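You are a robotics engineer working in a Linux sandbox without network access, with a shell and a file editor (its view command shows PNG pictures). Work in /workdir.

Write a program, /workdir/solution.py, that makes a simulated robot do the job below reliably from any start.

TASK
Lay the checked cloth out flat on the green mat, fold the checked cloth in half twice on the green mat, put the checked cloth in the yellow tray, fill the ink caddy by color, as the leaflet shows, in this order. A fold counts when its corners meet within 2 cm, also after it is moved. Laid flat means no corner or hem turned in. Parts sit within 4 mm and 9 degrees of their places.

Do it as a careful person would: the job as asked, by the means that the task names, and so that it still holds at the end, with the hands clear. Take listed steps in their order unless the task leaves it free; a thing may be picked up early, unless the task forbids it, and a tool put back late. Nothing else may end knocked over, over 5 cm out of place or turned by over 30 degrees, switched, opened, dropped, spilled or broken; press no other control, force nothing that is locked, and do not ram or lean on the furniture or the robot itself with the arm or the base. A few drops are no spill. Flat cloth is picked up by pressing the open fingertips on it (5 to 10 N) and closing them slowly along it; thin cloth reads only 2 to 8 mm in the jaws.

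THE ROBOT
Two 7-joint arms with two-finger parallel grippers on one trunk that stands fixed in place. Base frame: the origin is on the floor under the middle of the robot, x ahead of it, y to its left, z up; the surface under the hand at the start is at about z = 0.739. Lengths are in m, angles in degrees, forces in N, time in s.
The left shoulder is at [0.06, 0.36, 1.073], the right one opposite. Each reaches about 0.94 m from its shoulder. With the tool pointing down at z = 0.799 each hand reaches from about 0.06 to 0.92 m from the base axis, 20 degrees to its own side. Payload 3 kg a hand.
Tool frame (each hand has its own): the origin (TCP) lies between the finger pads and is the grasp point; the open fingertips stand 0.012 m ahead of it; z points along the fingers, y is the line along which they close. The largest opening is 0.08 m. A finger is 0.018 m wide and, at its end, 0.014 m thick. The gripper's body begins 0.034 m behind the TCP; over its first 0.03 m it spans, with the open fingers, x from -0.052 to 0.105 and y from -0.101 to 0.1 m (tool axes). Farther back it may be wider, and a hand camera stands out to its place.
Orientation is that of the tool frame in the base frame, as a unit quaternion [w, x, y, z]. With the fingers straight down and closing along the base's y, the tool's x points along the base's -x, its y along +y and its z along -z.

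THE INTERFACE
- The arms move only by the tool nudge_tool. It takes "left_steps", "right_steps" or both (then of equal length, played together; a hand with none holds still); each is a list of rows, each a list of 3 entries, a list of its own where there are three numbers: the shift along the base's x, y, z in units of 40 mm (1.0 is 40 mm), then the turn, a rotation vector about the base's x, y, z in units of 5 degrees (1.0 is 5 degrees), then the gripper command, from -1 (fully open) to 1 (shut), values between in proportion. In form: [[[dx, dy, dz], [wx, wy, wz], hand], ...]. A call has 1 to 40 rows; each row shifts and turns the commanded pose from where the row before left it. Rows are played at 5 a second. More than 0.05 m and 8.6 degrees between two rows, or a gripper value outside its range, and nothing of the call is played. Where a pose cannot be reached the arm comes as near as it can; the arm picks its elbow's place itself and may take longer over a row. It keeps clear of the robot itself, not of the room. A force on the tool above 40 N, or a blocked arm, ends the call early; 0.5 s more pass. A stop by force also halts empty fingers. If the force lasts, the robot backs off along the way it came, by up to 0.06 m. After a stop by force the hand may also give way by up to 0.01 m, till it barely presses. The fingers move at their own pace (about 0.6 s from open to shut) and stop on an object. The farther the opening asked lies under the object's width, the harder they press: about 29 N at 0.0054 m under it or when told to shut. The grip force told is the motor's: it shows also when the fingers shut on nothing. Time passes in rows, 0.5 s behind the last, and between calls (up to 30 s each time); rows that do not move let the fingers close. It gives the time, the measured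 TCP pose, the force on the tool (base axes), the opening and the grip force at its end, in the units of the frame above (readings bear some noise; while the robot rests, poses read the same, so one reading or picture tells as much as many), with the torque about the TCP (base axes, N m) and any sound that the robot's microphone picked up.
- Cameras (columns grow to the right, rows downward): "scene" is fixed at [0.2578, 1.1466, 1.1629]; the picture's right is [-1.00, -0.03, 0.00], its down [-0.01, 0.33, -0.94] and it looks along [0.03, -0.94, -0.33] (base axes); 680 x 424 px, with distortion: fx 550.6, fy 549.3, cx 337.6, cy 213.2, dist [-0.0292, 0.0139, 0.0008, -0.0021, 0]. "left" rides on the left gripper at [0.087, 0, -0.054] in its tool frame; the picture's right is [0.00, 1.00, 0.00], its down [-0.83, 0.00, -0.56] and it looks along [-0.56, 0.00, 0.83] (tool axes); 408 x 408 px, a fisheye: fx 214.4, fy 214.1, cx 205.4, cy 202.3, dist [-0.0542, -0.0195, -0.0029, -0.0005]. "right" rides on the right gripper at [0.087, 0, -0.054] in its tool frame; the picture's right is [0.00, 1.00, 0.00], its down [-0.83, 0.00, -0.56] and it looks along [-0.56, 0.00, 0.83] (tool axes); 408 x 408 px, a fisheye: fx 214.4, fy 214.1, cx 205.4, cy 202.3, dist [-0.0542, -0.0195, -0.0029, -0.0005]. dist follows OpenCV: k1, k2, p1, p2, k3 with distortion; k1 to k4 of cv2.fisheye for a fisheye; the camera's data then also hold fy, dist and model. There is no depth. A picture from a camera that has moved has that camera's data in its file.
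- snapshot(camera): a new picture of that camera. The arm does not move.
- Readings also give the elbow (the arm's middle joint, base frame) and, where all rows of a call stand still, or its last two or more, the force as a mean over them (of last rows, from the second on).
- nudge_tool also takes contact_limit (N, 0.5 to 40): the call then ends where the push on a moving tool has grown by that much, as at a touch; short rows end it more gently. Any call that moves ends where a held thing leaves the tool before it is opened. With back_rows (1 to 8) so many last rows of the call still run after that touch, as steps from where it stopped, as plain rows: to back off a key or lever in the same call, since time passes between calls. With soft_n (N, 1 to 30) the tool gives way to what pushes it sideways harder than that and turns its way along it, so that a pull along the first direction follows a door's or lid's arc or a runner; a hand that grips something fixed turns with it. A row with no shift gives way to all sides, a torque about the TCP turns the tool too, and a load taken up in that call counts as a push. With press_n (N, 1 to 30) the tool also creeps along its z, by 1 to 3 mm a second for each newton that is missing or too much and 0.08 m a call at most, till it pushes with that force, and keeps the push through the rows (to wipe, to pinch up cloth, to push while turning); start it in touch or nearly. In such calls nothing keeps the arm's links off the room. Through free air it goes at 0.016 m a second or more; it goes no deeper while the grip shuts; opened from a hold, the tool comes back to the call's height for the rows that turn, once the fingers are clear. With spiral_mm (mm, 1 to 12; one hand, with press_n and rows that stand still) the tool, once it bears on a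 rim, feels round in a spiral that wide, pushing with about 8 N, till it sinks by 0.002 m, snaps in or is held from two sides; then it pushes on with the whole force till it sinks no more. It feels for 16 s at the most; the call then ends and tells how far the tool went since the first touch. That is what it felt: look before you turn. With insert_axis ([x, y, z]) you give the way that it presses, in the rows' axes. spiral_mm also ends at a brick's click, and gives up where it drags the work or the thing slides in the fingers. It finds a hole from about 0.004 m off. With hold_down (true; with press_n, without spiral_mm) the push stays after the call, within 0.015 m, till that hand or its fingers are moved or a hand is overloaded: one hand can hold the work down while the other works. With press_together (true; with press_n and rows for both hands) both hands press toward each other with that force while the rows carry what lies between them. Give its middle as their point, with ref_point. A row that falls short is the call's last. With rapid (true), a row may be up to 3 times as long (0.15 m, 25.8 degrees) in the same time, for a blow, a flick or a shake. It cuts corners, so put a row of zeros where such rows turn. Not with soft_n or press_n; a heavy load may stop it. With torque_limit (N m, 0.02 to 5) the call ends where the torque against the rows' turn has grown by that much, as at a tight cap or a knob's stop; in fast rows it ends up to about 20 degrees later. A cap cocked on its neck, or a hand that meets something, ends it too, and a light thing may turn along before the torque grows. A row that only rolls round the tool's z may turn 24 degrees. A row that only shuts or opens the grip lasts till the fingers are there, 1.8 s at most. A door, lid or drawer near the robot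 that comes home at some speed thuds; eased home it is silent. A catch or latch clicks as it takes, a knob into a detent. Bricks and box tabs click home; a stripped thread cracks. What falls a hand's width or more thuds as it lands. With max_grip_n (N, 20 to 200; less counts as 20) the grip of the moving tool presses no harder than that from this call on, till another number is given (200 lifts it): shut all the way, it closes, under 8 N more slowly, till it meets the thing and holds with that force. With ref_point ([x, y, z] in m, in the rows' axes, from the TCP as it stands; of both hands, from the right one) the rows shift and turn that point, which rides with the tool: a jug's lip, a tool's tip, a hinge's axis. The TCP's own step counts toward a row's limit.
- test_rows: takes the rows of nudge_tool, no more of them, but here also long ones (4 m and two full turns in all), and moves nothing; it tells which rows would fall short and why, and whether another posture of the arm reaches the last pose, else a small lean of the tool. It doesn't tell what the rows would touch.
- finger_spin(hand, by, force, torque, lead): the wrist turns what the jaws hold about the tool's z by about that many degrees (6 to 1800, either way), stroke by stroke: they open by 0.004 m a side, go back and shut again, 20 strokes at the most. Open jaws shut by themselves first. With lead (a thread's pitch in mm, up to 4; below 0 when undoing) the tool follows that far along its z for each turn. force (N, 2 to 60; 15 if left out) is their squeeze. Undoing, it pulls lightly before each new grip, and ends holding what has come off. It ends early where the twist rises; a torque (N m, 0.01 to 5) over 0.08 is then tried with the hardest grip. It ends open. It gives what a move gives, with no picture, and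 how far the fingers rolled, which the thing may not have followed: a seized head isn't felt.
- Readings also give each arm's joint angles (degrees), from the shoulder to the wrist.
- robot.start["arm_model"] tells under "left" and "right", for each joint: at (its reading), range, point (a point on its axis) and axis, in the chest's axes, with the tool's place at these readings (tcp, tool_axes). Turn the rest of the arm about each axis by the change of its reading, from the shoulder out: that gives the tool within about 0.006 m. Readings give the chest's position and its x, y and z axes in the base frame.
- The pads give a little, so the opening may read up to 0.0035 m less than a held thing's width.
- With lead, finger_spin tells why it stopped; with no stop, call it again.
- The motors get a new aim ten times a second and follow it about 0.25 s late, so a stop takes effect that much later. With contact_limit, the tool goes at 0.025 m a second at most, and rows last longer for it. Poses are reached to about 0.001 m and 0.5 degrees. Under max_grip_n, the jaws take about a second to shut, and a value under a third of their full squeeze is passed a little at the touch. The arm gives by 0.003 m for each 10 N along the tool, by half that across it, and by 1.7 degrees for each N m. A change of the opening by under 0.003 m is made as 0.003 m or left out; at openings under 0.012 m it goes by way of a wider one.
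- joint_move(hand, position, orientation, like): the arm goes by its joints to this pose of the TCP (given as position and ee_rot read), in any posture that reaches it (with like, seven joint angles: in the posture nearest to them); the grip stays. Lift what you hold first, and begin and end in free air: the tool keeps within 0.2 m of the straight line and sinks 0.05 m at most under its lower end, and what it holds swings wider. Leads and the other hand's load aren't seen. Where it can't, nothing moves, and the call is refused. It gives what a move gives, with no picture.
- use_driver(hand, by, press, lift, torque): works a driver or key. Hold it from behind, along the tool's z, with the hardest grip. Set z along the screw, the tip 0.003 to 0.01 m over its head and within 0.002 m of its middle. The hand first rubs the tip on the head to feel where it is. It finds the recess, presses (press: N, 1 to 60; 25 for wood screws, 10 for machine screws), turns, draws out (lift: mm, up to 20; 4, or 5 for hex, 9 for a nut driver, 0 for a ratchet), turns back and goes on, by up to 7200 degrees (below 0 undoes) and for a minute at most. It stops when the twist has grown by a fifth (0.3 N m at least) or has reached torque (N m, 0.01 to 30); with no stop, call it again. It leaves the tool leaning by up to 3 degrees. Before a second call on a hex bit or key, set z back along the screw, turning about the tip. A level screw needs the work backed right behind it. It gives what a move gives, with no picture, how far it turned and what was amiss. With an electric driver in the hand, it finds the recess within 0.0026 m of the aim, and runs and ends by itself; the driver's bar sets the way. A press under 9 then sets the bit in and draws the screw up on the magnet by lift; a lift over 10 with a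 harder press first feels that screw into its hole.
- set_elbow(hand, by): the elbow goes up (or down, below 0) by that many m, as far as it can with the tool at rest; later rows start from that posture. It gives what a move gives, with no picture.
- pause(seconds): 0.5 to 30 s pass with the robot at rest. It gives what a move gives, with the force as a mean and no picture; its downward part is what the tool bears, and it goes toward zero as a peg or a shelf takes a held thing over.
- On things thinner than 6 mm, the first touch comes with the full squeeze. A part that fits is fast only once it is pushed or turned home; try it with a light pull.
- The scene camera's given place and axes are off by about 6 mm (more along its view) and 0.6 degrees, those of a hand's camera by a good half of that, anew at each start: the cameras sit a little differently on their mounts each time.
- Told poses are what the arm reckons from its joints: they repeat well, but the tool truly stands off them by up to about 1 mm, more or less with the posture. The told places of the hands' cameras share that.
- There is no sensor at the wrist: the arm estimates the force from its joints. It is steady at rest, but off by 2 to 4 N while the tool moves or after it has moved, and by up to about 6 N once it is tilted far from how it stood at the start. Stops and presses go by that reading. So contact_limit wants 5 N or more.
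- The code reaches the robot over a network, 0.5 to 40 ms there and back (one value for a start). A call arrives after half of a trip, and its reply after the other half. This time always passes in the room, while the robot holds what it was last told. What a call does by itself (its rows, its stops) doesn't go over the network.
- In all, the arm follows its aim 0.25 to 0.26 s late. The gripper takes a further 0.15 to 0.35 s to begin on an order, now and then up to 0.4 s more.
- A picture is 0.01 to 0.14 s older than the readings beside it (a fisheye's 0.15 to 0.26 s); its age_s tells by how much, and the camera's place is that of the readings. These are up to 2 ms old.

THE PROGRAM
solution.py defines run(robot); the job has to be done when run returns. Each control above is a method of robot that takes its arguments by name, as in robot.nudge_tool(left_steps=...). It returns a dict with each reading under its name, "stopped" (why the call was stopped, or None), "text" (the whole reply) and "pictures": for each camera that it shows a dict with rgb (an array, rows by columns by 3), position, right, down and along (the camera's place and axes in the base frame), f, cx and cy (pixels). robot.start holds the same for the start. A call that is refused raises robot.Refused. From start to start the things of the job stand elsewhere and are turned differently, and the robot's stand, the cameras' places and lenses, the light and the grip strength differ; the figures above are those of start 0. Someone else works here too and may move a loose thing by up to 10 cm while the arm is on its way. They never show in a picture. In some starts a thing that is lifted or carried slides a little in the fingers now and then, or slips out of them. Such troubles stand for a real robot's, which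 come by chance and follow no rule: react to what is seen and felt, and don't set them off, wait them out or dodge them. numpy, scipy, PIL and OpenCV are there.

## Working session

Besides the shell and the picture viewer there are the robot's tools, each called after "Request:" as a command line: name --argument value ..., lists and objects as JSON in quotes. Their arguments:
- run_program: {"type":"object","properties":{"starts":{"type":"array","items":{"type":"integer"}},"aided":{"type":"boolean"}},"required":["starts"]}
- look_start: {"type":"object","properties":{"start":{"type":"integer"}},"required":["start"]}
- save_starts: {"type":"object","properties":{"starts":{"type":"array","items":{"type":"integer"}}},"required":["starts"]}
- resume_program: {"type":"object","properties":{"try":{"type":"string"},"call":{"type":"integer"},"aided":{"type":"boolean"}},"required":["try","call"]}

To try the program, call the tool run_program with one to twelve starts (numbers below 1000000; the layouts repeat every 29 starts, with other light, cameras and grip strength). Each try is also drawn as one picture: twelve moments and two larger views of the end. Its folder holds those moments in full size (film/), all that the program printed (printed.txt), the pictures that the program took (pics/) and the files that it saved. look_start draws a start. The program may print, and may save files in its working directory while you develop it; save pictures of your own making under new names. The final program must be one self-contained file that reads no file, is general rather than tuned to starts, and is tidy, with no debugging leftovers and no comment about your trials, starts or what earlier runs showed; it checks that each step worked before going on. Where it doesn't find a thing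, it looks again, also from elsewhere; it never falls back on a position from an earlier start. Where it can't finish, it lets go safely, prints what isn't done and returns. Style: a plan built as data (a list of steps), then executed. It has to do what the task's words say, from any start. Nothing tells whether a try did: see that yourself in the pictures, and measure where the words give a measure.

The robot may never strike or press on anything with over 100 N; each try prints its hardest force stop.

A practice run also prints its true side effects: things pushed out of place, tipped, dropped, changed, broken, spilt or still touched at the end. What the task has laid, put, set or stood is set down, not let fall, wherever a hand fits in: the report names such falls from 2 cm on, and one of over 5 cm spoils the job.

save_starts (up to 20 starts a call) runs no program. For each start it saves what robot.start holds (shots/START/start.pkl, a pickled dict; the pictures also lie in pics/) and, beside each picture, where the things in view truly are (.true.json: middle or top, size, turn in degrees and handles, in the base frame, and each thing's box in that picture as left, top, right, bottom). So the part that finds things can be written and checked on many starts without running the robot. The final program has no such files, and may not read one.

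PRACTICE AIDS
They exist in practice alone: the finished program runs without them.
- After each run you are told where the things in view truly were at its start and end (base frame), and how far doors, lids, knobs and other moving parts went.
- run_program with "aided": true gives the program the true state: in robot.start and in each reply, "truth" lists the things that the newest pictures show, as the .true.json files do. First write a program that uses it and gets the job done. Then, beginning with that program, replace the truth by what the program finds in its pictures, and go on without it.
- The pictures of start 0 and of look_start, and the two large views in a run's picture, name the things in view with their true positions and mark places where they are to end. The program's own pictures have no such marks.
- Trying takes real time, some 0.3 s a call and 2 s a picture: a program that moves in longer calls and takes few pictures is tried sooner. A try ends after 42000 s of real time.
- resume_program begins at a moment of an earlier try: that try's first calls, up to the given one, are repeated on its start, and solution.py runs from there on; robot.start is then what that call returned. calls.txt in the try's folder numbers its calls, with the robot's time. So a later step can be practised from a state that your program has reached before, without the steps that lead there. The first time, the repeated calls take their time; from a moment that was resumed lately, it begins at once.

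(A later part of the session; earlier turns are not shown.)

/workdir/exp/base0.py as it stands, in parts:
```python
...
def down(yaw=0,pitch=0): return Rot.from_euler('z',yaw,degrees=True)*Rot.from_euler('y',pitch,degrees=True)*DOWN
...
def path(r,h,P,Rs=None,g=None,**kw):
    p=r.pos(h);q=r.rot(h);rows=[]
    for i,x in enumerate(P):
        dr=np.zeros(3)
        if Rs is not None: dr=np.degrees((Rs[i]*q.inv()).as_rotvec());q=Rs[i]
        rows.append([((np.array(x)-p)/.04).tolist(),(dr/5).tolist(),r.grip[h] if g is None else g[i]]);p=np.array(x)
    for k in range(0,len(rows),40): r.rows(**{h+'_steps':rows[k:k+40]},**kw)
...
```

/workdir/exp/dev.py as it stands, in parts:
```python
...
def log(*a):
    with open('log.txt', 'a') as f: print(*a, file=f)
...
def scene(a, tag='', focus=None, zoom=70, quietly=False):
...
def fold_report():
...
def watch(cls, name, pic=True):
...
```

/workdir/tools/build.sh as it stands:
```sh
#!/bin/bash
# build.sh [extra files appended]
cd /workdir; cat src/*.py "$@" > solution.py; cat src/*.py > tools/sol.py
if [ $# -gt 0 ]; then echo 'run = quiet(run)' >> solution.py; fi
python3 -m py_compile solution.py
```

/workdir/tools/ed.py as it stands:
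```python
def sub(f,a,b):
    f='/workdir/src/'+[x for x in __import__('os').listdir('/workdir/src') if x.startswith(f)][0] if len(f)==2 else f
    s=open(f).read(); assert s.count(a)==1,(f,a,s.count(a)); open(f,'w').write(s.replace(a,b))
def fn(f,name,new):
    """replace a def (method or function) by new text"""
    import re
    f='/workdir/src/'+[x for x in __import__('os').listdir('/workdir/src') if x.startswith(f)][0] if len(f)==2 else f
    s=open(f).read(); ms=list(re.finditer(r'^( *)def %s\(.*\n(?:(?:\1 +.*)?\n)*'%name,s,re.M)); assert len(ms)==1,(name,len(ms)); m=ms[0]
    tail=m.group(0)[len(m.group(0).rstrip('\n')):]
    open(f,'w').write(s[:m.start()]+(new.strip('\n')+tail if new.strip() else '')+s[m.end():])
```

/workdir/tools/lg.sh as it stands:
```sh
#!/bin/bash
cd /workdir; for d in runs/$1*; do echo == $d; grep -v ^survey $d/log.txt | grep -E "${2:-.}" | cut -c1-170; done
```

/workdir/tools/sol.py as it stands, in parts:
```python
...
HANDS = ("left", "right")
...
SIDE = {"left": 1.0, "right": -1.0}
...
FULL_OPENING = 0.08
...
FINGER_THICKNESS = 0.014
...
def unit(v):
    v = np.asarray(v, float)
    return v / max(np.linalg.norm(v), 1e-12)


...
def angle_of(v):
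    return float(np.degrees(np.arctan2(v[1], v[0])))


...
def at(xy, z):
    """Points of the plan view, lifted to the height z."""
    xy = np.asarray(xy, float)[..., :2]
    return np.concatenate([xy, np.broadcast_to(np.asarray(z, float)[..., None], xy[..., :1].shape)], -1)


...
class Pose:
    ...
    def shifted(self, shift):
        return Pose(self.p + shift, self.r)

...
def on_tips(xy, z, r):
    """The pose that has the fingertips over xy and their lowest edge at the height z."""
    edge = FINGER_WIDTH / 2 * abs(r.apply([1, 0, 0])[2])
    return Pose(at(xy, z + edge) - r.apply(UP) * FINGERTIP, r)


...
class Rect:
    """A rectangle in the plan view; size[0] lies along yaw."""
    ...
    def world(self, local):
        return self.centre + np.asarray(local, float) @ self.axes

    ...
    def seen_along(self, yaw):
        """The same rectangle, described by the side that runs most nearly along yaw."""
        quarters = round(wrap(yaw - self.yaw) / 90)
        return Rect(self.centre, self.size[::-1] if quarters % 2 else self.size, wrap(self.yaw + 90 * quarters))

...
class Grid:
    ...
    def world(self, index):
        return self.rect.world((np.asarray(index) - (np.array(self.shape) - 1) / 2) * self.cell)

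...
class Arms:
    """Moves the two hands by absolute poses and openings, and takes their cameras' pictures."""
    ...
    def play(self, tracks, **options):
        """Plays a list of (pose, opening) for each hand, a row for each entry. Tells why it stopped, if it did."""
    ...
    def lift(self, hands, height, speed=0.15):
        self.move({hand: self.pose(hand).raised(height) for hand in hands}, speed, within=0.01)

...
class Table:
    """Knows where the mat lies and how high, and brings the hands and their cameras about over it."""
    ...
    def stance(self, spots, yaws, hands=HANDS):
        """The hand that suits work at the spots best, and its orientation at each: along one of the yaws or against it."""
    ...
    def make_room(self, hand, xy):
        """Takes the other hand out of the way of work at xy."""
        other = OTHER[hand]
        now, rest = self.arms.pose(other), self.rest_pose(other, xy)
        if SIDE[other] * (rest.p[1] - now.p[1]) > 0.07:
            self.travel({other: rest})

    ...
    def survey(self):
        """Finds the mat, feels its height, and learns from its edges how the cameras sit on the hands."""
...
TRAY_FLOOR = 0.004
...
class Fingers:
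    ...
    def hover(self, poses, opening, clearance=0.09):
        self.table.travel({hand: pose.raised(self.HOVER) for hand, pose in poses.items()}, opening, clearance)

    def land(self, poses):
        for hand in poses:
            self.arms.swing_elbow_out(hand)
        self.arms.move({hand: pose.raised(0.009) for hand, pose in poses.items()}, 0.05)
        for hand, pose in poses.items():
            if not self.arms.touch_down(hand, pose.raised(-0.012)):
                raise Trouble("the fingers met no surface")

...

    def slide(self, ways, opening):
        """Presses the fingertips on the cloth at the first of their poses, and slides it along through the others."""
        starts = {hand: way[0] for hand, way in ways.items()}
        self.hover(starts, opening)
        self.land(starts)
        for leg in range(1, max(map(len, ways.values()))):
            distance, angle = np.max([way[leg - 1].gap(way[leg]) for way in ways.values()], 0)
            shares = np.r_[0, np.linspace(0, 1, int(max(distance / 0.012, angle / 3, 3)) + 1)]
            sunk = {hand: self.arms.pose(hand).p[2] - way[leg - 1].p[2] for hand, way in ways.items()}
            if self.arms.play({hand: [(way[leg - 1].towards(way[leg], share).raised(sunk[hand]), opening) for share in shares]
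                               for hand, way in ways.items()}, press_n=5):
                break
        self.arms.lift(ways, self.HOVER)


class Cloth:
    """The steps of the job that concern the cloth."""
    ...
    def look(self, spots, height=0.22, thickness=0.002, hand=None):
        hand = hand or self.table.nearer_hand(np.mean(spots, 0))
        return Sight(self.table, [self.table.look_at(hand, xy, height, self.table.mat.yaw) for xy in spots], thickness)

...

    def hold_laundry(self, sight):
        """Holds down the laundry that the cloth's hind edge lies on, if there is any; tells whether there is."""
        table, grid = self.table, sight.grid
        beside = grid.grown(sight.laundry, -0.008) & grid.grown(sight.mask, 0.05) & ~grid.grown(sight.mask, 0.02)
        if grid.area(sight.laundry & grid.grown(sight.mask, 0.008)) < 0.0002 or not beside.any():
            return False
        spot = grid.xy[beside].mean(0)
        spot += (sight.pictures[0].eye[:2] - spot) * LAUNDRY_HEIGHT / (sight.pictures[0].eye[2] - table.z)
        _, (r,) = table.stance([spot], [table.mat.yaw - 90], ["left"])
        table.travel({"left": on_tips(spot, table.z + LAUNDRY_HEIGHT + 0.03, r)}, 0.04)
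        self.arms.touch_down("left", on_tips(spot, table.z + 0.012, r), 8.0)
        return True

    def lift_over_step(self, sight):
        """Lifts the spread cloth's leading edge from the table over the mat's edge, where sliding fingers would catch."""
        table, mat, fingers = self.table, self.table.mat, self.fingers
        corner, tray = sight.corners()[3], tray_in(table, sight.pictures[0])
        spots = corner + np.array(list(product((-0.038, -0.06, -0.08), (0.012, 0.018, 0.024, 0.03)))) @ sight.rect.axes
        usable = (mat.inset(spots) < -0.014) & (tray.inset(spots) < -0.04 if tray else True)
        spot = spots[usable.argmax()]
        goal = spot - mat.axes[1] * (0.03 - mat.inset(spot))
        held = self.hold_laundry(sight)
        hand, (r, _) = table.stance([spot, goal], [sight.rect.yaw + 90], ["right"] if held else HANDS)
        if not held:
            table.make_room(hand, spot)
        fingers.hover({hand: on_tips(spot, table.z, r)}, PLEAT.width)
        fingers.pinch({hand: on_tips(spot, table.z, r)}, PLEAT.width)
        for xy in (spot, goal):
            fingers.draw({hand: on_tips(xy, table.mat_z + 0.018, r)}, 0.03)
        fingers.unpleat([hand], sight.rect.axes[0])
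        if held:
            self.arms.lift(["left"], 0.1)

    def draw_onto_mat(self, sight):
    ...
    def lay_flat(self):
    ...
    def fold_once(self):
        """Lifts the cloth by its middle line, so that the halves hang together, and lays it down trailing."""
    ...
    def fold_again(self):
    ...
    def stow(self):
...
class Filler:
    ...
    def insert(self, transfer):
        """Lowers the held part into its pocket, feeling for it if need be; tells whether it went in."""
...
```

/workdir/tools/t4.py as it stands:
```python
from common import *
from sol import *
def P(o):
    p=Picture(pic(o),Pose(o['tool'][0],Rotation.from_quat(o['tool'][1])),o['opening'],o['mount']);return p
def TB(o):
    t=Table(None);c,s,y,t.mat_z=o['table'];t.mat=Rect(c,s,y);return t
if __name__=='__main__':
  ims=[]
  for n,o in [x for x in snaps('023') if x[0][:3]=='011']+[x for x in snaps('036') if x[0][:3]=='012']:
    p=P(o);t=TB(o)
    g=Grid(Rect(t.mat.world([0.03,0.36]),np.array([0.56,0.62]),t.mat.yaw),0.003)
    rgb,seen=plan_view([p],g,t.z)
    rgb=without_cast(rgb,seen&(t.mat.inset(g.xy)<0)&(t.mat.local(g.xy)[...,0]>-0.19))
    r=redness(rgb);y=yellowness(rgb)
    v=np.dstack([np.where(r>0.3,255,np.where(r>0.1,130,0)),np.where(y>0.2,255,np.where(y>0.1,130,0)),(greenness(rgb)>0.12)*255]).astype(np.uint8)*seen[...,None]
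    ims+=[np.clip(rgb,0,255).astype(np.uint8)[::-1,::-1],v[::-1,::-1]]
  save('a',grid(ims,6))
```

```bash
cd /workdir && cp -r src src_bak_0904 && python3 - <<'E'
import sys; sys.path.insert(0,'tools')
from ed import *
fn('60','hold_laundry','')
sub('60','''        held = self.hold_laundry(sight)
        hand, (r, _) = table.stance([spot, goal], [sight.rect.yaw + 90], ["right"] if held else HANDS)
        if not held:
            table.make_room(hand, spot)
''','''        hand, (r, _) = table.stance([spot, goal], [sight.rect.yaw + 90])
        table.make_room(hand, spot)
''')
sub('60','''        if held:
            self.arms.lift(["left"], 0.1)
''','')
E
cat > exp/e23.py <<'E'
ASIDE=0.01
HEM=0.056
def run(robot):
    a=Arms(robot);t=Table(a);t.survey();c=Cloth(t)
    c.lay_flat();c.fold_once();c.fold_again();c.stow()
E
tools/build.sh exp/dev.py exp/e23.py; cat tools/sn.py | head -40
```

```text
import sys
from common import *
# usage: sn.py [-s size] [-c cols] run[,n,n-m..] ...
args=sys.argv[1:];size=300;cols=4
while args[0].startswith('-'):
    if args[0]=='-s': size=int(args[1])
    if args[0]=='-c': cols=int(args[1])
    args=args[2:]
ims=[]
for run in args:
  run,*sel=run.split(',')
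  S=set()
  for s in sel:
    a,*b=s.split('-');S|=set(range(int(a),int(b[0] if b else a)+1))
  for n,o in snaps(run):
    if S and int(n.split('_')[0]) not in S: continue
    im=pic(o)['rgb']
    if im.shape[1]>500:
        c=o.get('focus')
        if c is None: im=im[80:340,130:390]
        else:
            u,v=project(pic(o),c).astype(int);r=o.get('zoom',110);u=np.clip(u,r,680-r);v=np.clip(v,r,424-r);im=im[v-r:v+r,u-r:u+r]
    else: im=im[::-1,::-1]
    ims.append(lab(cv2.resize(im,(size,size),interpolation=cv2.INTER_AREA if im.shape[0]>size else cv2.INTER_CUBIC),n[:size//10]))
save('a',grid(ims,cols))
```

Request:
run_program --starts '[0,13,17,19,23,24,25,26]' --aided true

```text
start 0: the program ran to its end; ended at 269 s after 148 calls; force stops 0; side effects: none; picture: runs/075_start0/film.png
truly, at the start (base frame, m): checked cloth middle [0.328, 0.424, 0.734], its own corners [[0.221, 0.569, 0.667], [0.217, 0.268, 0.691], [0.48, 0.283, 0.742], [0.459, 0.585, 0.74]], 89% lying open; green mat top [0.433, 0.11, 0.741], turned -91.0 degrees; yellow tray top [0.581, 0.479, 0.743], turned -79.0 degrees; pink ink cube middle [0.265, -0.217, 0.75], turned -97.0 degrees; pink dauber middle [0.362, -0.264, 0.765], turned -29.0 degrees; pink ink refill middle [0.402, -0.15, 0.769], turned -87.0 degrees; yellow ink cube middle [0.3, -0.275, 0.75], turned 171.0 degrees; yellow dauber middle [0.316, -0.115, 0.765], turned -15.0 degrees; yellow ink refill middle [0.414, -0.245, 0.769], turned -78.0 degrees; blue ink cube middle [0.259, -0.155, 0.75], turned 32.0 degrees; blue dauber middle [0.318, -0.182, 0.765], turned -92.0 degrees; blue ink refill middle [0.356, -0.317, 0.769], turned -41.0 degrees; ink caddy leaflet middle [0.772, -0.036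, 0.872], turned -104.0 degrees; oak ink caddy middle [0.526, -0.216, 0.75], turned -91.0 degrees; yellow tray middle [0.581, 0.479, 0.753], turned -79.0 degrees
truly, at the end (base frame, m): checked cloth middle [0.576, 0.48, 0.749], its own corners [[0.664, 0.427, 0.758], [0.656, 0.417, 0.744], [0.656, 0.419, 0.746], [0.647, 0.415, 0.754]], 27% lying open; green mat top [0.433, 0.11, 0.741], turned -91.0 degrees; yellow tray top [0.581, 0.479, 0.743], turned -79.0 degrees; pink ink cube middle [0.265, -0.217, 0.75], turned -97.0 degrees; pink dauber middle [0.362, -0.264, 0.765], turned -29.0 degrees; pink ink refill middle [0.402, -0.15, 0.769], turned -87.0 degrees; yellow ink cube middle [0.3, -0.275, 0.75], turned 171.0 degrees; yellow dauber middle [0.316, -0.115, 0.765], turned -15.0 degrees; yellow ink refill middle [0.414, -0.245, 0.769], turned -78.0 degrees; blue ink cube middle [0.259, -0.155, 0.75], turned 32.0 degrees; blue dauber middle [0.318, -0.182, 0.765], turned -92.0 degrees; blue ink refill middle [0.356, -0.317, 0.769], turned -41.0 degrees; yellow tray middle [0.581, 0.479, 0.753], turned -79.0 degrees; folded blue baby t-shirt middle [0.438, 0.704, 0.768]; folded blue baby t-shirt middle [0.432, 0.698, 0.749]; oak ink caddy middle [0.526, -0.216, 0.75], turned -91.0 degrees

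start 13: the program ran to its end; ended at 60 s after 37 calls; force stops 0; side effects: none; picture: runs/075_start13/film.png
truly, at the start (base frame, m): checked cloth middle [0.529, 0.363, 0.742], its own corners [[0.438, 0.513, 0.67], [0.405, 0.214, 0.702], [0.671, 0.213, 0.748], [0.668, 0.512, 0.758]], 88% lying open; green mat top [0.602, 0.009, 0.749], turned -96.0 degrees; yellow tray top [0.83, 0.32, 0.751], turned -108.0 degrees; pink ink cube middle [0.415, -0.305, 0.758], turned -96.0 degrees; pink dauber middle [0.543, -0.331, 0.773], turned 84.0 degrees; pink ink refill middle [0.441, -0.215, 0.777], turned 162.0 degrees; yellow ink cube middle [0.399, -0.374, 0.758], turned -85.0 degrees; yellow dauber middle [0.48, -0.275, 0.773], turned -88.0 degrees; yellow ink refill middle [0.526, -0.389, 0.777], turned -98.0 degrees; blue ink cube middle [0.549, -0.235, 0.758], turned -131.0 degrees; blue dauber middle [0.466, -0.35, 0.773], turned 99.0 degrees; blue ink refill middle [0.542, -0.285, 0.777], turned -94.0 degrees; oak ink caddy middle [0.664, -0.325, 0.758], turned -96.0 degrees; ink caddy leaflet middle [0.946, -0.108, 0.88], turned -110.0 degrees; yellow tray middle [0.83, 0.32, 0.761], turned -108.0 degrees; folded blue baby t-shirt middle [0.663, 0.6, 0.776]
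truly, at the end (base frame, m): checked cloth middle [0.535, 0.355, 0.744], its own corners [[0.433, 0.493, 0.669], [0.4, 0.198, 0.728], [0.686, 0.216, 0.748], [0.665, 0.513, 0.758]], 92% lying open; green mat top [0.602, 0.009, 0.749], turned -96.0 degrees; yellow tray top [0.83, 0.32, 0.751], turned -108.0 degrees; pink ink cube middle [0.415, -0.305, 0.758], turned -96.0 degrees; pink dauber middle [0.543, -0.331, 0.773], turned 84.0 degrees; pink ink refill middle [0.441, -0.215, 0.777], turned 162.0 degrees; yellow ink cube middle [0.399, -0.374, 0.758], turned -85.0 degrees; yellow dauber middle [0.48, -0.275, 0.773], turned -88.0 degrees; yellow ink refill middle [0.526, -0.389, 0.777], turned -98.0 degrees; blue ink cube middle [0.549, -0.235, 0.758], turned -131.0 degrees; blue dauber middle [0.466, -0.35, 0.773], turned 99.0 degrees; blue ink refill middle [0.542, -0.285, 0.777], turned -94.0 degrees; yellow tray middle [0.83, 0.32, 0.761], turned -108.0 degrees; folded blue baby t-shirt middle [0.657, 0.595, 0.757]; folded blue baby t-shirt middle [0.663, 0.6, 0.776]; oak ink caddy middle [0.664, -0.325, 0.758], turned -96.0 degrees
CRASH Trouble('the cloth slipped from the fingers') [('run', 1860), ('lay_flat', 940), ('lift_over_step', 904), ('draw', 829)]

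start 17: the program ran to its end; ended at 267 s after 159 calls; force stops 0; side effects: none; picture: runs/075_start17/film.png
truly, at the start (base frame, m): checked cloth middle [0.431, 0.513, 0.731], its own corners [[0.336, 0.67, 0.669], [0.327, 0.375, 0.664], [0.568, 0.362, 0.741], [0.575, 0.66, 0.738]], 85% lying open; green mat top [0.549, 0.167, 0.739], turned -89.0 degrees; yellow tray top [0.678, 0.545, 0.741], turned -98.0 degrees; pink ink cube middle [0.389, -0.11, 0.748], turned -92.0 degrees; pink dauber middle [0.464, -0.246, 0.763], turned -101.0 degrees; pink ink refill middle [0.484, -0.053, 0.767], turned 138.0 degrees; yellow ink cube middle [0.397, -0.203, 0.748], turned -113.0 degrees; yellow dauber middle [0.534, -0.082, 0.763], turned 20.0 degrees; yellow ink refill middle [0.521, -0.184, 0.767], turned -3.0 degrees; blue ink cube middle [0.463, -0.174, 0.748], turned 164.0 degrees; blue dauber middle [0.446, -0.112, 0.763], turned 83.0 degrees; blue ink refill middle [0.518, -0.238, 0.767], turned 103.0 degrees; oak ink caddy middle [0.65, -0.157, 0.748], turned -89.0 degrees; yellow tray middle [0.678, 0.545, 0.751], turned -98.0 degrees; ink caddy leaflet middle [0.881, -0.029, 0.87], turned -95.0 degrees
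truly, at the end (base frame, m): checked cloth middle [0.676, 0.541, 0.746], its own corners [[0.736, 0.462, 0.75], [0.736, 0.455, 0.742], [0.736, 0.46, 0.744], [0.714, 0.458, 0.748]], 26% lying open; green mat top [0.549, 0.167, 0.739], turned -89.0 degrees; yellow tray top [0.678, 0.545, 0.741], turned -98.0 degrees; pink ink cube middle [0.389, -0.11, 0.748], turned -92.0 degrees; pink dauber middle [0.464, -0.246, 0.763], turned -101.0 degrees; pink ink refill middle [0.484, -0.053, 0.767], turned 138.0 degrees; yellow ink cube middle [0.397, -0.203, 0.748], turned -113.0 degrees; yellow dauber middle [0.534, -0.082, 0.763], turned 20.0 degrees; yellow ink refill middle [0.521, -0.184, 0.767], turned -3.0 degrees; blue ink cube middle [0.463, -0.174, 0.748], turned 164.0 degrees; blue dauber middle [0.446, -0.112, 0.763], turned 83.0 degrees; blue ink refill middle [0.518, -0.238, 0.767], turned 103.0 degrees; yellow tray middle [0.678, 0.545, 0.751], turned -98.0 degrees; folded blue baby t-shirt middle [0.538, 0.761, 0.766]; folded blue baby t-shirt middle [0.533, 0.755, 0.747]; oak ink caddy middle [0.65, -0.157, 0.748], turned -89.0 degrees

start 19: the program ran to its end; ended at 274 s after 159 calls; force stops 0; side effects: none; picture: runs/075_start19/film.png
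truly, at the start (base frame, m): checked cloth middle [0.389, 0.403, 0.744], its own corners [[0.286, 0.56, 0.686], [0.273, 0.258, 0.694], [0.532, 0.252, 0.752], [0.532, 0.555, 0.749]], 89% lying open; green mat top [0.485, 0.057, 0.75], turned -92.0 degrees; yellow tray top [0.645, 0.421, 0.752], turned -88.0 degrees; pink ink cube middle [0.439, -0.372, 0.759], turned -151.0 degrees; pink dauber middle [0.381, -0.353, 0.774], turned 102.0 degrees; pink ink refill middle [0.371, -0.181, 0.778], turned -151.0 degrees; yellow ink cube middle [0.309, -0.357, 0.759], turned 65.0 degrees; yellow dauber middle [0.334, -0.242, 0.774], turned -70.0 degrees; yellow ink refill middle [0.452, -0.316, 0.778], turned -88.0 degrees; blue ink cube middle [0.436, -0.196, 0.759], turned -20.0 degrees; blue dauber middle [0.405, -0.257, 0.774], turned 17.0 degrees; blue ink refill middle [0.323, -0.295, 0.778], turned -94.0 degrees; ink caddy leaflet middle [0.82, -0.124, 0.881], turned -91.0 degrees; yellow tray middle [0.645, 0.421, 0.762], turned -88.0 degrees; oak ink caddy middle [0.571, -0.271, 0.759], turned -92.0 degrees; folded blue baby t-shirt middle [0.502, 0.651, 0.777]
truly, at the end (base frame, m): checked cloth middle [0.646, 0.415, 0.758], its own corners [[0.726, 0.35, 0.768], [0.719, 0.346, 0.753], [0.716, 0.345, 0.756], [0.705, 0.342, 0.767]], 26% lying open; green mat top [0.485, 0.057, 0.75], turned -92.0 degrees; yellow tray top [0.645, 0.421, 0.752], turned -88.0 degrees; pink ink cube middle [0.439, -0.372, 0.759], turned -151.0 degrees; pink dauber middle [0.381, -0.353, 0.774], turned 102.0 degrees; pink ink refill middle [0.371, -0.181, 0.778], turned -151.0 degrees; yellow ink cube middle [0.309, -0.357, 0.759], turned 65.0 degrees; yellow dauber middle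 [0.334, -0.242, 0.774], turned -70.0 degrees; yellow ink refill middle [0.452, -0.316, 0.778], turned -88.0 degrees; blue ink cube middle [0.436, -0.196, 0.759], turned -20.0 degrees; blue dauber middle [0.405, -0.257, 0.774], turned 17.0 degrees; blue ink refill middle [0.323, -0.295, 0.778], turned -94.0 degrees; yellow tray middle [0.645, 0.421, 0.762], turned -88.0 degrees; folded blue baby t-shirt middle [0.502, 0.651, 0.777]; folded blue baby t-shirt middle [0.496, 0.645, 0.758]; oak ink caddy middle [0.571, -0.271, 0.759], turned -92.0 degrees

start 23: the program ran to its end; ended at 311 s after 175 calls; force stops 0; side effects: none; picture: runs/075_start23/film.png
truly, at the start (base frame, m): checked cloth middle [0.569, 0.365, 0.735], its own corners [[0.473, 0.538, 0.688], [0.459, 0.238, 0.665], [0.692, 0.203, 0.744], [0.729, 0.493, 0.74]], 84% lying open; green mat top [0.659, 0.003, 0.741], turned -94.0 degrees; yellow tray top [0.811, 0.342, 0.743], turned -112.0 degrees; pink ink cube middle [0.482, -0.318, 0.75], turned -151.0 degrees; pink dauber middle [0.555, -0.312, 0.765], turned -165.0 degrees; pink ink refill middle [0.604, -0.219, 0.769], turned -169.0 degrees; yellow ink cube middle [0.606, -0.39, 0.75], turned 59.0 degrees; yellow dauber middle [0.571, -0.264, 0.765], turned -89.0 degrees; yellow ink refill middle [0.615, -0.311, 0.769], turned -88.0 degrees; blue ink cube middle [0.485, -0.254, 0.75], turned -158.0 degrees; blue dauber middle [0.452, -0.39, 0.765], turned 48.0 degrees; blue ink refill middle [0.532, -0.364, 0.769], turned 153.0 degrees; oak ink caddy middle [0.735, -0.327, 0.75], turned -94.0 degrees; yellow tray middle [0.811, 0.342, 0.753], turned -112.0 degrees
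truly, at the end (base frame, m): checked cloth middle [0.819, 0.357, 0.75], its own corners [[0.849, 0.257, 0.751], [0.852, 0.274, 0.744], [0.849, 0.267, 0.746], [0.832, 0.259, 0.749]], 24% lying open; green mat top [0.659, 0.003, 0.741], turned -94.0 degrees; yellow tray top [0.811, 0.342, 0.743], turned -112.0 degrees; pink ink cube middle [0.482, -0.318, 0.75], turned -151.0 degrees; pink dauber middle [0.555, -0.312, 0.765], turned -165.0 degrees; pink ink refill middle [0.604, -0.219, 0.769], turned -169.0 degrees; yellow ink cube middle [0.606, -0.39, 0.75], turned 59.0 degrees; yellow dauber middle [0.571, -0.264, 0.765], turned -89.0 degrees; yellow ink refill middle [0.615, -0.311, 0.769], turned -88.0 degrees; blue ink cube middle [0.485, -0.254, 0.75], turned -158.0 degrees; blue dauber middle [0.452, -0.39, 0.765], turned 48.0 degrees; blue ink refill middle [0.532, -0.364, 0.769], turned 153.0 degrees; yellow tray middle [0.811, 0.342, 0.753], turned -112.0 degrees; folded blue baby t-shirt middle [0.692, 0.597, 0.768]; folded blue baby t-shirt middle [0.686, 0.591, 0.749]

start 24: the program ran to its end; ended at 274 s after 159 calls; force stops 0; side effects: none; picture: runs/075_start24/film.png
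truly, at the start (base frame, m): checked cloth middle [0.474, 0.545, 0.732], its own corners [[0.362, 0.702, 0.679], [0.363, 0.402, 0.676], [0.615, 0.395, 0.736], [0.613, 0.676, 0.775]], 86% lying open; green mat top [0.578, 0.161, 0.737], turned -90.0 degrees; yellow tray top [0.745, 0.515, 0.739], turned -67.0 degrees; pink ink cube middle [0.438, -0.167, 0.745], turned 47.0 degrees; pink dauber middle [0.504, -0.212, 0.761], turned -37.0 degrees; pink ink refill middle [0.557, -0.242, 0.765], turned -138.0 degrees; yellow ink cube middle [0.428, -0.227, 0.745], turned -90.0 degrees; yellow dauber middle [0.471, -0.086, 0.761], turned -54.0 degrees; yellow ink refill middle [0.442, -0.27, 0.765], turned -177.0 degrees; blue ink cube middle [0.412, -0.095, 0.745], turned 92.0 degrees; blue dauber middle [0.528, -0.151, 0.761], turned 28.0 degrees; blue ink refill middle [0.49, -0.262, 0.765], turned 158.0 degrees; oak ink caddy middle [0.673, -0.164, 0.746], turned -90.0 degrees; ink caddy leaflet middle [0.892, -0.029, 0.868], turned -94.0 degrees
truly, at the end (base frame, m): checked cloth middle [0.747, 0.51, 0.744], its own corners [[0.846, 0.479, 0.746], [0.838, 0.469, 0.74], [0.838, 0.472, 0.741], [0.832, 0.464, 0.744]], 26% lying open; green mat top [0.578, 0.161, 0.737], turned -90.0 degrees; yellow tray top [0.745, 0.515, 0.739], turned -67.0 degrees; pink ink cube middle [0.438, -0.167, 0.745], turned 47.0 degrees; pink dauber middle [0.504, -0.212, 0.761], turned -37.0 degrees; pink ink refill middle [0.557, -0.242, 0.765], turned -138.0 degrees; yellow ink cube middle [0.428, -0.227, 0.745], turned -90.0 degrees; yellow dauber middle [0.471, -0.086, 0.761], turned -54.0 degrees; yellow ink refill middle [0.442, -0.27, 0.765], turned -177.0 degrees;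 blue ink cube middle [0.412, -0.095, 0.745], turned 92.0 degrees; blue dauber middle [0.528, -0.151, 0.761], turned 28.0 degrees; blue ink refill middle [0.49, -0.262, 0.765], turned 158.0 degrees; yellow tray middle [0.745, 0.515, 0.749], turned -67.0 degrees; folded blue baby t-shirt middle [0.578, 0.756, 0.764]; folded blue baby t-shirt middle [0.573, 0.75, 0.744]; oak ink caddy middle [0.673, -0.164, 0.746], turned -90.0 degrees

start 25: the program ran to its end; ended at 272 s after 160 calls; force stops 0; side effects: none; picture: runs/075_start25/film.png
truly, at the start (base frame, m): checked cloth middle [0.455, 0.471, 0.741], its own corners [[0.359, 0.631, 0.682], [0.341, 0.33, 0.685], [0.593, 0.323, 0.746], [0.602, 0.613, 0.754]], 81% lying open; green mat top [0.544, 0.116, 0.745], turned -93.0 degrees; yellow tray top [0.68, 0.477, 0.747], turned -96.0 degrees; pink ink cube middle [0.466, -0.245, 0.754], turned 39.0 degrees; pink dauber middle [0.475, -0.304, 0.769], turned 162.0 degrees; pink ink refill middle [0.508, -0.152, 0.773], turned -44.0 degrees; yellow ink cube middle [0.407, -0.191, 0.754], turned -12.0 degrees; yellow dauber middle [0.457, -0.104, 0.769], turned -129.0 degrees; yellow ink refill middle [0.461, -0.165, 0.773], turned -160.0 degrees; blue ink cube middle [0.38, -0.128, 0.754], turned 27.0 degrees; blue dauber middle [0.381, -0.25, 0.769], turned 158.0 degrees; blue ink refill middle [0.578, -0.114, 0.767], turned -75.0 degrees; oak ink caddy middle [0.621, -0.214, 0.754], turned -93.0 degrees; ink caddy leaflet middle [0.833, -0.09, 0.876], turned -97.0 degrees; yellow tray middle [0.68, 0.477, 0.757], turned -96.0 degrees
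truly, at the end (base frame, m): checked cloth middle [0.68, 0.471, 0.752], its own corners [[0.752, 0.395, 0.759], [0.742, 0.391, 0.748], [0.741, 0.392, 0.75], [0.735, 0.391, 0.755]], 27% lying open; green mat top [0.544, 0.116, 0.745], turned -93.0 degrees; yellow tray top [0.68, 0.477, 0.747], turned -96.0 degrees; pink ink cube middle [0.466, -0.245, 0.754], turned 39.0 degrees; pink dauber middle [0.475, -0.304, 0.769], turned 162.0 degrees; pink ink refill middle [0.508, -0.152, 0.773], turned -44.0 degrees; yellow ink cube middle [0.407, -0.191, 0.754], turned -12.0 degrees; yellow dauber middle [0.457, -0.104, 0.769], turned -129.0 degrees; yellow ink refill middle [0.461, -0.165, 0.773], turned -160.0 degrees; blue ink cube middle [0.38, -0.128, 0.754], turned 27.0 degrees; blue dauber middle [0.381, -0.25, 0.769], turned 158.0 degrees; blue ink refill middle [0.578, -0.114, 0.767], turned -75.0 degrees; yellow tray middle [0.68, 0.477, 0.757], turned -96.0 degrees; folded blue baby t-shirt middle [0.575, 0.71, 0.772]; folded blue baby t-shirt middle [0.569, 0.704, 0.753]; oak ink caddy middle [0.621, -0.214, 0.754], turned -93.0 degrees

start 26: the program ran to its end; ended at 273 s after 159 calls; force stops 0; side effects: none; picture: runs/075_start26/film.png
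truly, at the start (base frame, m): checked cloth middle [0.394, 0.458, 0.737], its own corners [[0.274, 0.605, 0.68], [0.306, 0.305, 0.676], [0.548, 0.322, 0.747], [0.519, 0.623, 0.745]], 85% lying open; green mat top [0.545, 0.117, 0.746], turned -84.0 degrees; yellow tray top [0.726, 0.465, 0.748], turned -116.0 degrees; pink ink cube middle [0.457, -0.342, 0.754], turned -34.0 degrees; pink dauber middle [0.512, -0.288, 0.77], turned -55.0 degrees; pink ink refill middle [0.548, -0.208, 0.774], turned -167.0 degrees; yellow ink cube middle [0.426, -0.269, 0.754], turned -28.0 degrees; yellow dauber middle [0.499, -0.143, 0.77], turned -63.0 degrees; yellow ink refill middle [0.551, -0.151, 0.774], turned 86.0 degrees; blue ink cube middle [0.422, -0.158, 0.754], turned 155.0 degrees; blue dauber middle [0.508, -0.227, 0.77], turned -87.0 degrees; blue ink refill middle [0.566, -0.264, 0.774], turned 89.0 degrees; oak ink caddy middle [0.677, -0.196, 0.755], turned -84.0 degrees; yellow tray middle [0.726, 0.465, 0.758], turned -116.0 degrees; ink caddy leaflet middle [0.917, 0.018, 0.876], turned -92.0 degrees; folded blue baby t-shirt middle [0.477, 0.707, 0.772]
truly, at the end (base frame, m): checked cloth middle [0.729, 0.456, 0.752], its own corners [[0.764, 0.367, 0.758], [0.762, 0.358, 0.749], [0.764, 0.361, 0.75], [0.746, 0.366, 0.753]], 26% lying open; green mat top [0.545, 0.117, 0.746], turned -84.0 degrees; yellow tray top [0.726, 0.465, 0.748], turned -116.0 degrees; pink ink cube middle [0.457, -0.342, 0.754], turned -34.0 degrees; pink dauber middle [0.512, -0.288, 0.77], turned -55.0 degrees; pink ink refill middle [0.548, -0.208, 0.774], turned -167.0 degrees; yellow ink cube middle [0.426, -0.269, 0.754], turned -28.0 degrees; yellow dauber middle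 [0.499, -0.143, 0.77], turned -63.0 degrees; yellow ink refill middle [0.551, -0.151, 0.774], turned 86.0 degrees; blue ink cube middle [0.422, -0.158, 0.754], turned 155.0 degrees; blue dauber middle [0.508, -0.227, 0.77], turned -87.0 degrees; blue ink refill middle [0.566, -0.264, 0.774], turned 89.0 degrees; yellow tray middle [0.726, 0.465, 0.758], turned -116.0 degrees; folded blue baby t-shirt middle [0.477, 0.707, 0.772]; folded blue baby t-shirt middle [0.472, 0.7, 0.753]; oak ink caddy middle [0.677, -0.196, 0.755], turned -84.0 degrees
```

```bash
cd /workdir && tools/lg.sh 075 'pinch|pat|let_go|unroll|!!' | cut -c1-110
```

```text
== runs/075_start0
113 c72 #20 pinch 2.1 2.1 sides [269, 303, 267, 300] top 37 0.92
126 c78 #21 let_go HALF [[9,2,-2],[-5,-4,-1]] top 20 0.53
150 c87 #22 pat HALF [[11,3,-2],[-1,-4,-1]] top 13 0.52
184 c103 #25 pinch 7.3 HALF [[10,3,-8],[-1,-2,-2]] top 34 0.5
195 c109 #27 unroll_hem ALL4 22 [[1,2,2],[-1,3,10],[11,7,18]] top 27 0.27
214 c115 #28 pat ALL4 20 [[1,2,2],[-1,2,10],[12,7,15]] top 20 0.27
237 c130 #32 pinch 10.1 ALL4 23 [[1,2,2],[-4,4,9],[16,10,14]] top 43 0.23
254 c139 #33 let_go ALL4 22 [[2,3,1],[-10,2,10],[9,11,13]] top 34 0.26
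266 c144 #34 pat ALL4 21 [[0,2,2],[-9,0,10],[10,8,14]] top 26 0.27
== runs/075_start13
59 c36 #12 pinch sides [251, 302, 287, 297] top 9 0.92
== runs/075_start17
57 c35 #12 pinch 2.1 sides [250, 302, 236, 295] top 23 0.83
136 c88 #23 pinch 1.9 2.1 sides [265, 303, 266, 298] top 35 0.9
147 c94 #24 let_go HALF [[7,4,-2],[-4,-5,-1]] top 16 0.52
165 c101 #25 pat HALF [[9,5,-2],[-1,-4,-1]] top 9 0.51
184 c114 #28 pinch 3.0 HALF [[6,14,-34],[-2,-4,-1]] top 43 0.48
194 c120 #30 unroll_hem ALL4 16 [[2,4,1],[-10,-5,4],[3,0,12]] top 27 0.26
212 c126 #31 pat ALL4 15 [[1,4,2],[-11,-5,4],[2,-2,10]] top 19 0.27
236 c141 #35 pinch 7.0 ALL4 21 [[2,3,1],[-15,-2,5],[3,7,11]] top 44 0.21
252 c150 #36 let_go ALL4 23 [[-1,5,2],[-22,0,6],[-1,9,10]] top 31 0.26
264 c155 #37 pat ALL4 23 [[-1,5,2],[-22,0,6],[-1,7,8]] top 21 0.26
== runs/075_start19
62 c36 #12 pinch 2.2 sides [266, 302, 247, 285] top 22 0.88
142 c89 #23 pinch 2.0 2.0 sides [267, 303, 262, 300] top 35 0.91
154 c95 #24 let_go HALF [[7,2,-2],[-3,-1,-3]] top 18 0.53
172 c102 #25 pat HALF [[9,5,-2],[7,3,-3]] top 14 0.52
190 c114 #28 pinch 5.8 HALF [[5,4,-3],[6,3,-3]] top 33 0.47
201 c120 #30 unroll_hem ALL4 23 [[-7,-4,3],[-10,-2,11],[0,3,23]] top 28 0.27
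219 c126 #31 pat ALL4 18 [[-6,-4,2],[-8,-3,10],[3,0,17]] top 21 0.27
242 c141 #35 pinch 6.7 ALL4 19 [[-6,-3,3],[-11,2,9],[5,6,16]] top 44 0.22
258 c150 #36 let_go ALL4 26 [[-5,1,3],[-20,1,16],[4,8,14]] top 33 0.25
270 c155 #37 pat ALL4 22 [[-3,-1,3],[-14,-4,14],[7,4,15]] top 27 0.26
== runs/075_start23
59 c35 #12 pinch 1.5 sides [252, 302, 223, 290] top 21 0.79
168 c102 #25 pinch 1.9 1.9 sides [263, 302, 259, 300] top 30 0.88
180 c108 #26 let_go HALF [[8,5,-2],[-1,-1,-1]] top 17 0.51
198 c115 #27 pat HALF [[8,5,-2],[0,-2,-2]] top 11 0.51
218 c128 #30 pinch 6.8 HALF [[7,1,-10],[0,-1,-2]] top 28 0.46
229 c134 #32 unroll_hem ALL4 16 [[0,2,2],[-4,-2,6],[6,3,14]] top 21 0.27
252 c141 #33 pat ALL4 15 [[0,1,2],[-4,-2,7],[6,3,13]] top 21 0.27
279 c157 #37 pinch 5.9 ALL4 17 [[0,1,2],[-6,-2,8],[5,4,16]] top 38 0.21
295 c166 #38 let_go ALL4 22 [[0,-6,2],[-12,-17,9],[3,-11,15]] top 37 0.23
307 c171 #39 pat ALL4 25 [[0,-8,2],[-13,-21,5],[4,-17,7]] top 22 0.24
== runs/075_start24
56 c35 #12 pinch 2.2 sides [269, 301, 250, 282] top 38 0.87
141 c89 #23 pinch 2.2 2.2 sides [266, 302, 262, 298] top 31 0.9
152 c95 #24 let_go HALF [[6,6,-2],[-4,-2,0]] top 16 0.5
170 c102 #25 pat HALF [[6,7,-2],[-2,-2,-1]] top 12 0.51
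189 c115 #28 pinch 2.9 HALF [[-4,13,-23],[-1,-1,-1]] top 38 0.47
200 c121 #30 unroll_hem ALL4 14 [[1,1,1],[0,3,3],[7,3,12]] top 24 0.27
218 c127 #31 pat ALL4 11 [[2,1,1],[1,3,3],[8,1,8]] top 17 0.27
241 c141 #35 pinch 5.4 ALL4 15 [[2,1,1],[0,3,3],[10,6,9]] top 39 0.21
258 c150 #36 let_go ALL4 21 [[0,3,1],[-9,1,4],[10,9,6]] top 38 0.25
270 c155 #37 pat ALL4 21 [[1,3,1],[-7,-2,4],[11,6,6]] top 24 0.26
== runs/075_start25
58 c36 #12 pinch 2.4 sides [259, 302, 246, 291] top 38 0.83
140 c89 #23 pinch 2.1 2.1 sides [266, 303, 261, 298] top 34 0.89
152 c95 #24 let_go HALF [[8,3,-2],[-3,-4,-2]] top 18 0.51
170 c102 #25 pat HALF [[10,5,-2],[0,-5,-2]] top 13 0.52
188 c115 #28 pinch 7.6 HALF [[8,3,-9],[0,-4,-2]] top 36 0.48
199 c121 #30 unroll_hem ALL4 18 [[0,4,2],[-4,1,9],[8,4,16]] top 25 0.27
217 c127 #31 pat ALL4 15 [[0,4,2],[-4,0,8],[9,2,12]] top 19 0.28
240 c142 #35 pinch 8.3 ALL4 14 [[1,3,2],[-5,0,7],[8,1,12]] top 45 0.21
256 c151 #36 let_go ALL4 18 [[-1,3,2],[-7,2,8],[9,9,12]] top 29 0.26
268 c156 #37 pat ALL4 18 [[-1,1,2],[-7,-1,7],[10,5,11]] top 24 0.27
== runs/075_start26
58 c34 #12 pinch 2.2 sides [253, 302, 231, 294] top 21 0.85
140 c88 #23 pinch 2.0 2.0 sides [263, 302, 261, 296] top 32 0.9
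152 c94 #24 let_go HALF [[5,11,-1],[-4,-4,-1]] top 16 0.52
170 c101 #25 pat HALF [[5,11,-1],[-1,-3,-1]] top 11 0.52
189 c114 #28 pinch 2.9 HALF [[-7,11,-17],[-1,-3,-1]] top 36 0.47
200 c120 #30 unroll_hem ALL4 22 [[2,3,2],[-2,-2,3],[-1,4,22]] top 25 0.27
218 c126 #31 pat ALL4 15 [[1,3,2],[-3,-2,3],[1,1,15]] top 21 0.27
241 c141 #35 pinch 5.7 ALL4 19 [[1,3,1],[-4,-2,3],[2,5,18]] top 44 0.2
257 c150 #36 let_go ALL4 19 [[0,4,1],[-18,1,4],[-6,9,14]] top 32 0.26
269 c155 #37 pat ALL4 19 [[0,4,1],[-18,0,4],[-2,9,9]] top 20 0.26
```

```bash
cd /workdir/tools && cat pv.py; ls ../runs/075_start17/ | tail -22
```

```text
import sys
from t4 import *
# pv.py cell cols globs... : plan views around the cloth with true corners
ims=[];cell=float(sys.argv[1])/1000
for a in sys.argv[3:]:
  run,k=a.split(',')
  for f in sorted(glob.glob(f'/workdir/runs/{run}/snap{k}*')):
    o=pickle.load(open(f,'rb'));p=P(o);t=TB(o);s=Sight(t,[p])
    g=Grid(Rect(s.rect.centre,np.full(2,s.rect.size.max()+0.05),t.mat.yaw),cell)
    rgb,seen=plan_view([p],g,t.mat_z+0.002);rgb=np.clip(rgb*min(2.5,230/np.percentile(rgb,99)),0,255).astype(np.uint8).copy()
    for q in g.index(s.outline).round().astype(int): rgb[np.clip(q[0],0,g.shape[0]-1),np.clip(q[1],0,g.shape[1]-1)]=(0,0,255)
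    T={x['name']:x for x in o.get('truth') or []}
    if 'checked cloth' in T:
      for q in g.index(np.array(T['checked cloth']['own_corners'])): cv2.circle(rgb,(int(q[1]),int(q[0])),2,(0,255,255),-1)
    ims.append(lab(rgb[::-1,::-1],f.split('/')[-2][4:]+' '+f.split('snap')[-1][:3]))
save('a',grid(ims,int(sys.argv[2])))
snap018_s_slide.pkl
snap019_l_look_at_mat.look.pkl
snap020_l_look_at_mat.look.pkl
snap021_l_fold_once.pkl
snap022_r_fold_once.pkl
snap023_s_pinch.pkl
snap024_s_let_go.pkl
snap025_s_pat.pkl
snap026_l_fold_again.look.pkl
snap027_l_fold_again.look.pkl
snap028_s_pinch.pkl
snap029_l_fold_again.fold.pkl
snap030_s_unroll_hem.pkl
snap031_s_pat.pkl
snap032_l_stow.find_tray.pkl
snap033_l_stow.find_tray.pkl
snap034_l_stow.look.pkl
snap035_s_pinch.pkl
snap036_s_let_go.pkl
snap037_s_pat.pkl
snap038_l_stow.look.pkl
solution.py
```

```bash
cd /workdir/tools && python3 sn.py -s 320 -c 5 075_start17,31,34-36,38 075_start26,31,34-36,38 075_start23,33,36-38,40
```

```text
(no output)
```

View /workdir/v/a.png

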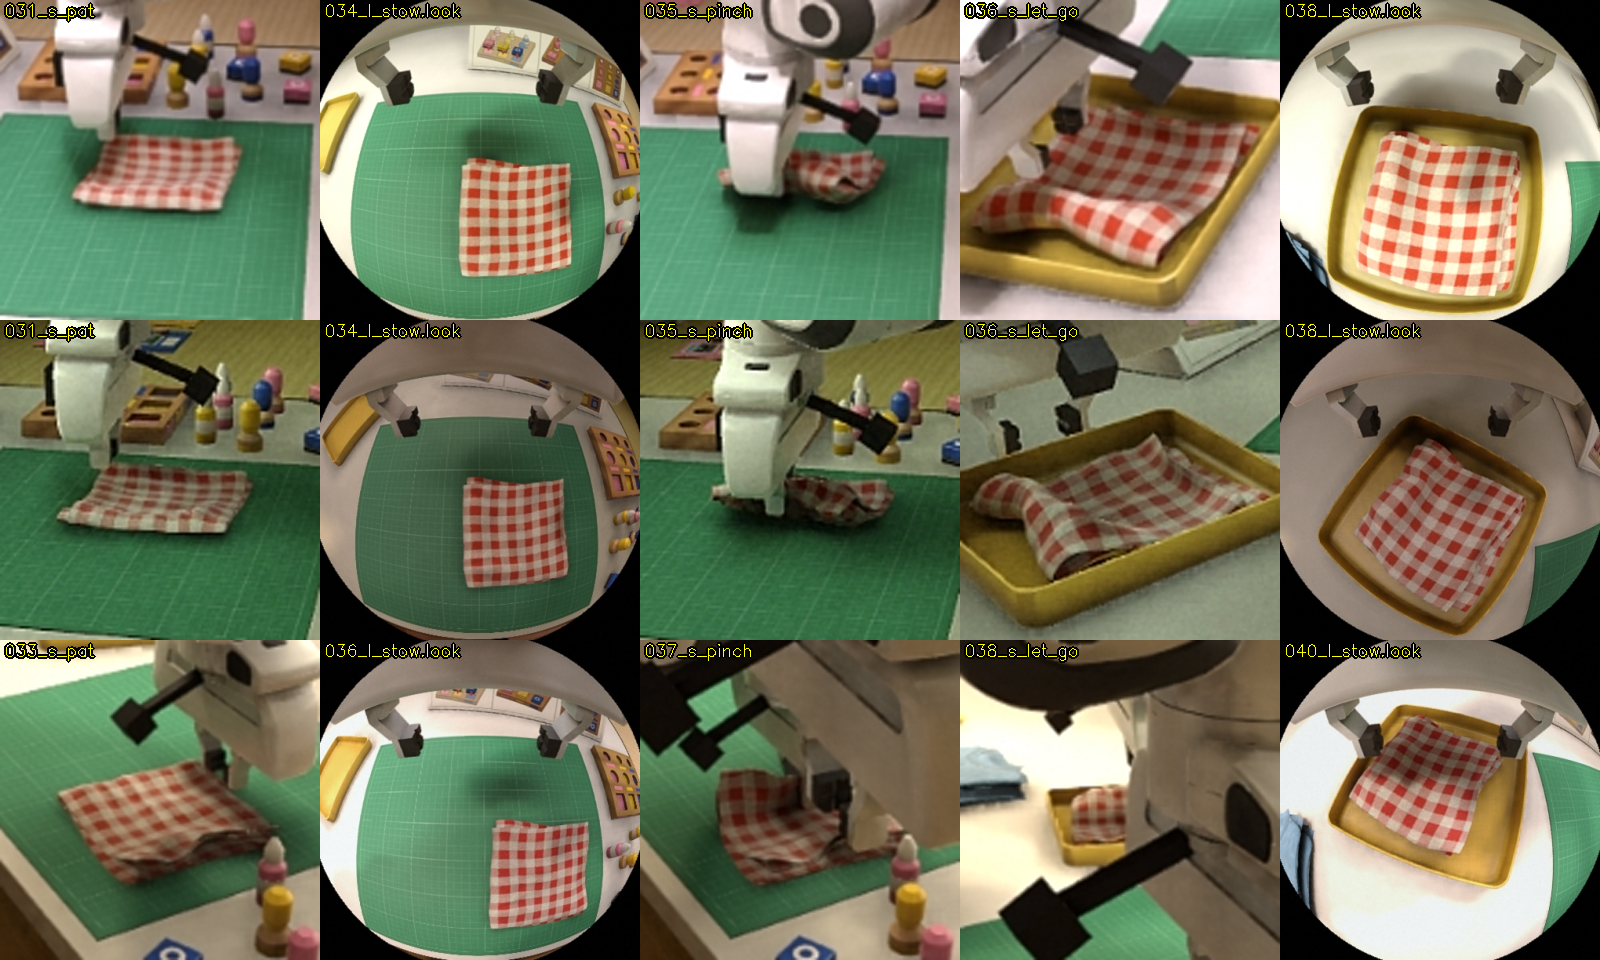

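```bash
cd /workdir && python3 - <<'E'
import sys; sys.path.insert(0,'tools')
from ed import *
sub('60','''    def slide(self, ways, opening):''','''    def smooth(self, start, end, floor, hands=HANDS):
        """Smooths the cloth from start to end, in strokes of one finger while the other holds it down."""
        ahead, length = unit(end - start), np.linalg.norm(end - start) - FINGER_THICKNESS
        strokes = int(np.ceil(length / FULL_OPENING))
        stride = length / strokes
        spots = [start + ahead * (FINGER_THICKNESS / 2 + stride * k) for k in range(strokes)]
        hand, rs = self.table.stance([xy + ahead * stride / 4 for xy in spots], [angle_of(ahead) + 90], hands)
        self.table.make_room(hand, min(start, end, key=lambda xy: SIDE[hand] * xy[1]))
        for xy, r in zip(spots, rs):
            pose = {hand: on_tips(xy, floor, r)}
            self.hover(pose, 0.002, 0.09 if xy is spots[0] else 0.0)
            self.land(pose)
            self.arms.play({hand: [(self.arms.pose(hand).shifted(at(ahead, 0) * opening / 2), opening)
                                   for opening in np.linspace(0.01, stride, 9)]}, press_n=PRESS, insert_axis=[0, 0, -1])
            self.arms.lift([hand], self.HOVER)

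    def slide(self, ways, opening):''')
E
cat > exp/e40.py <<'E'
PRESS=8
watch(Fingers,'smooth')
def run(robot):
    a=Arms(robot);t=Table(a);t.survey();c=Cloth(t);f=c.fingers
    scene(a,'before',quietly=True);log(fold_report())
    tr=TRUTH['yellow tray'];tray=Rect(np.array((tr.get('centre') or tr['top'])[:2]),np.full(2,.195),tr['yaw']).seen_along(t.mat.yaw)
    p=c.look([tray.centre],0.17,0.008,'left').rect.seen_along(tray.yaw)
    fl=t.z+TRAY_FLOOR+0.004
    h=p.size/2-0.012
    for s,e in (((-1,1),(1,1)),((1,1),(1,-1)),((-1,-1),(1,-1))):
        f.smooth(p.world(h*s),p.world(h*e),fl,['left'])
    c.look([tray.centre],0.17,0.008,'left')
E
tools/build.sh exp/dev.py exp/e40.py
```

```text
(no output)
```

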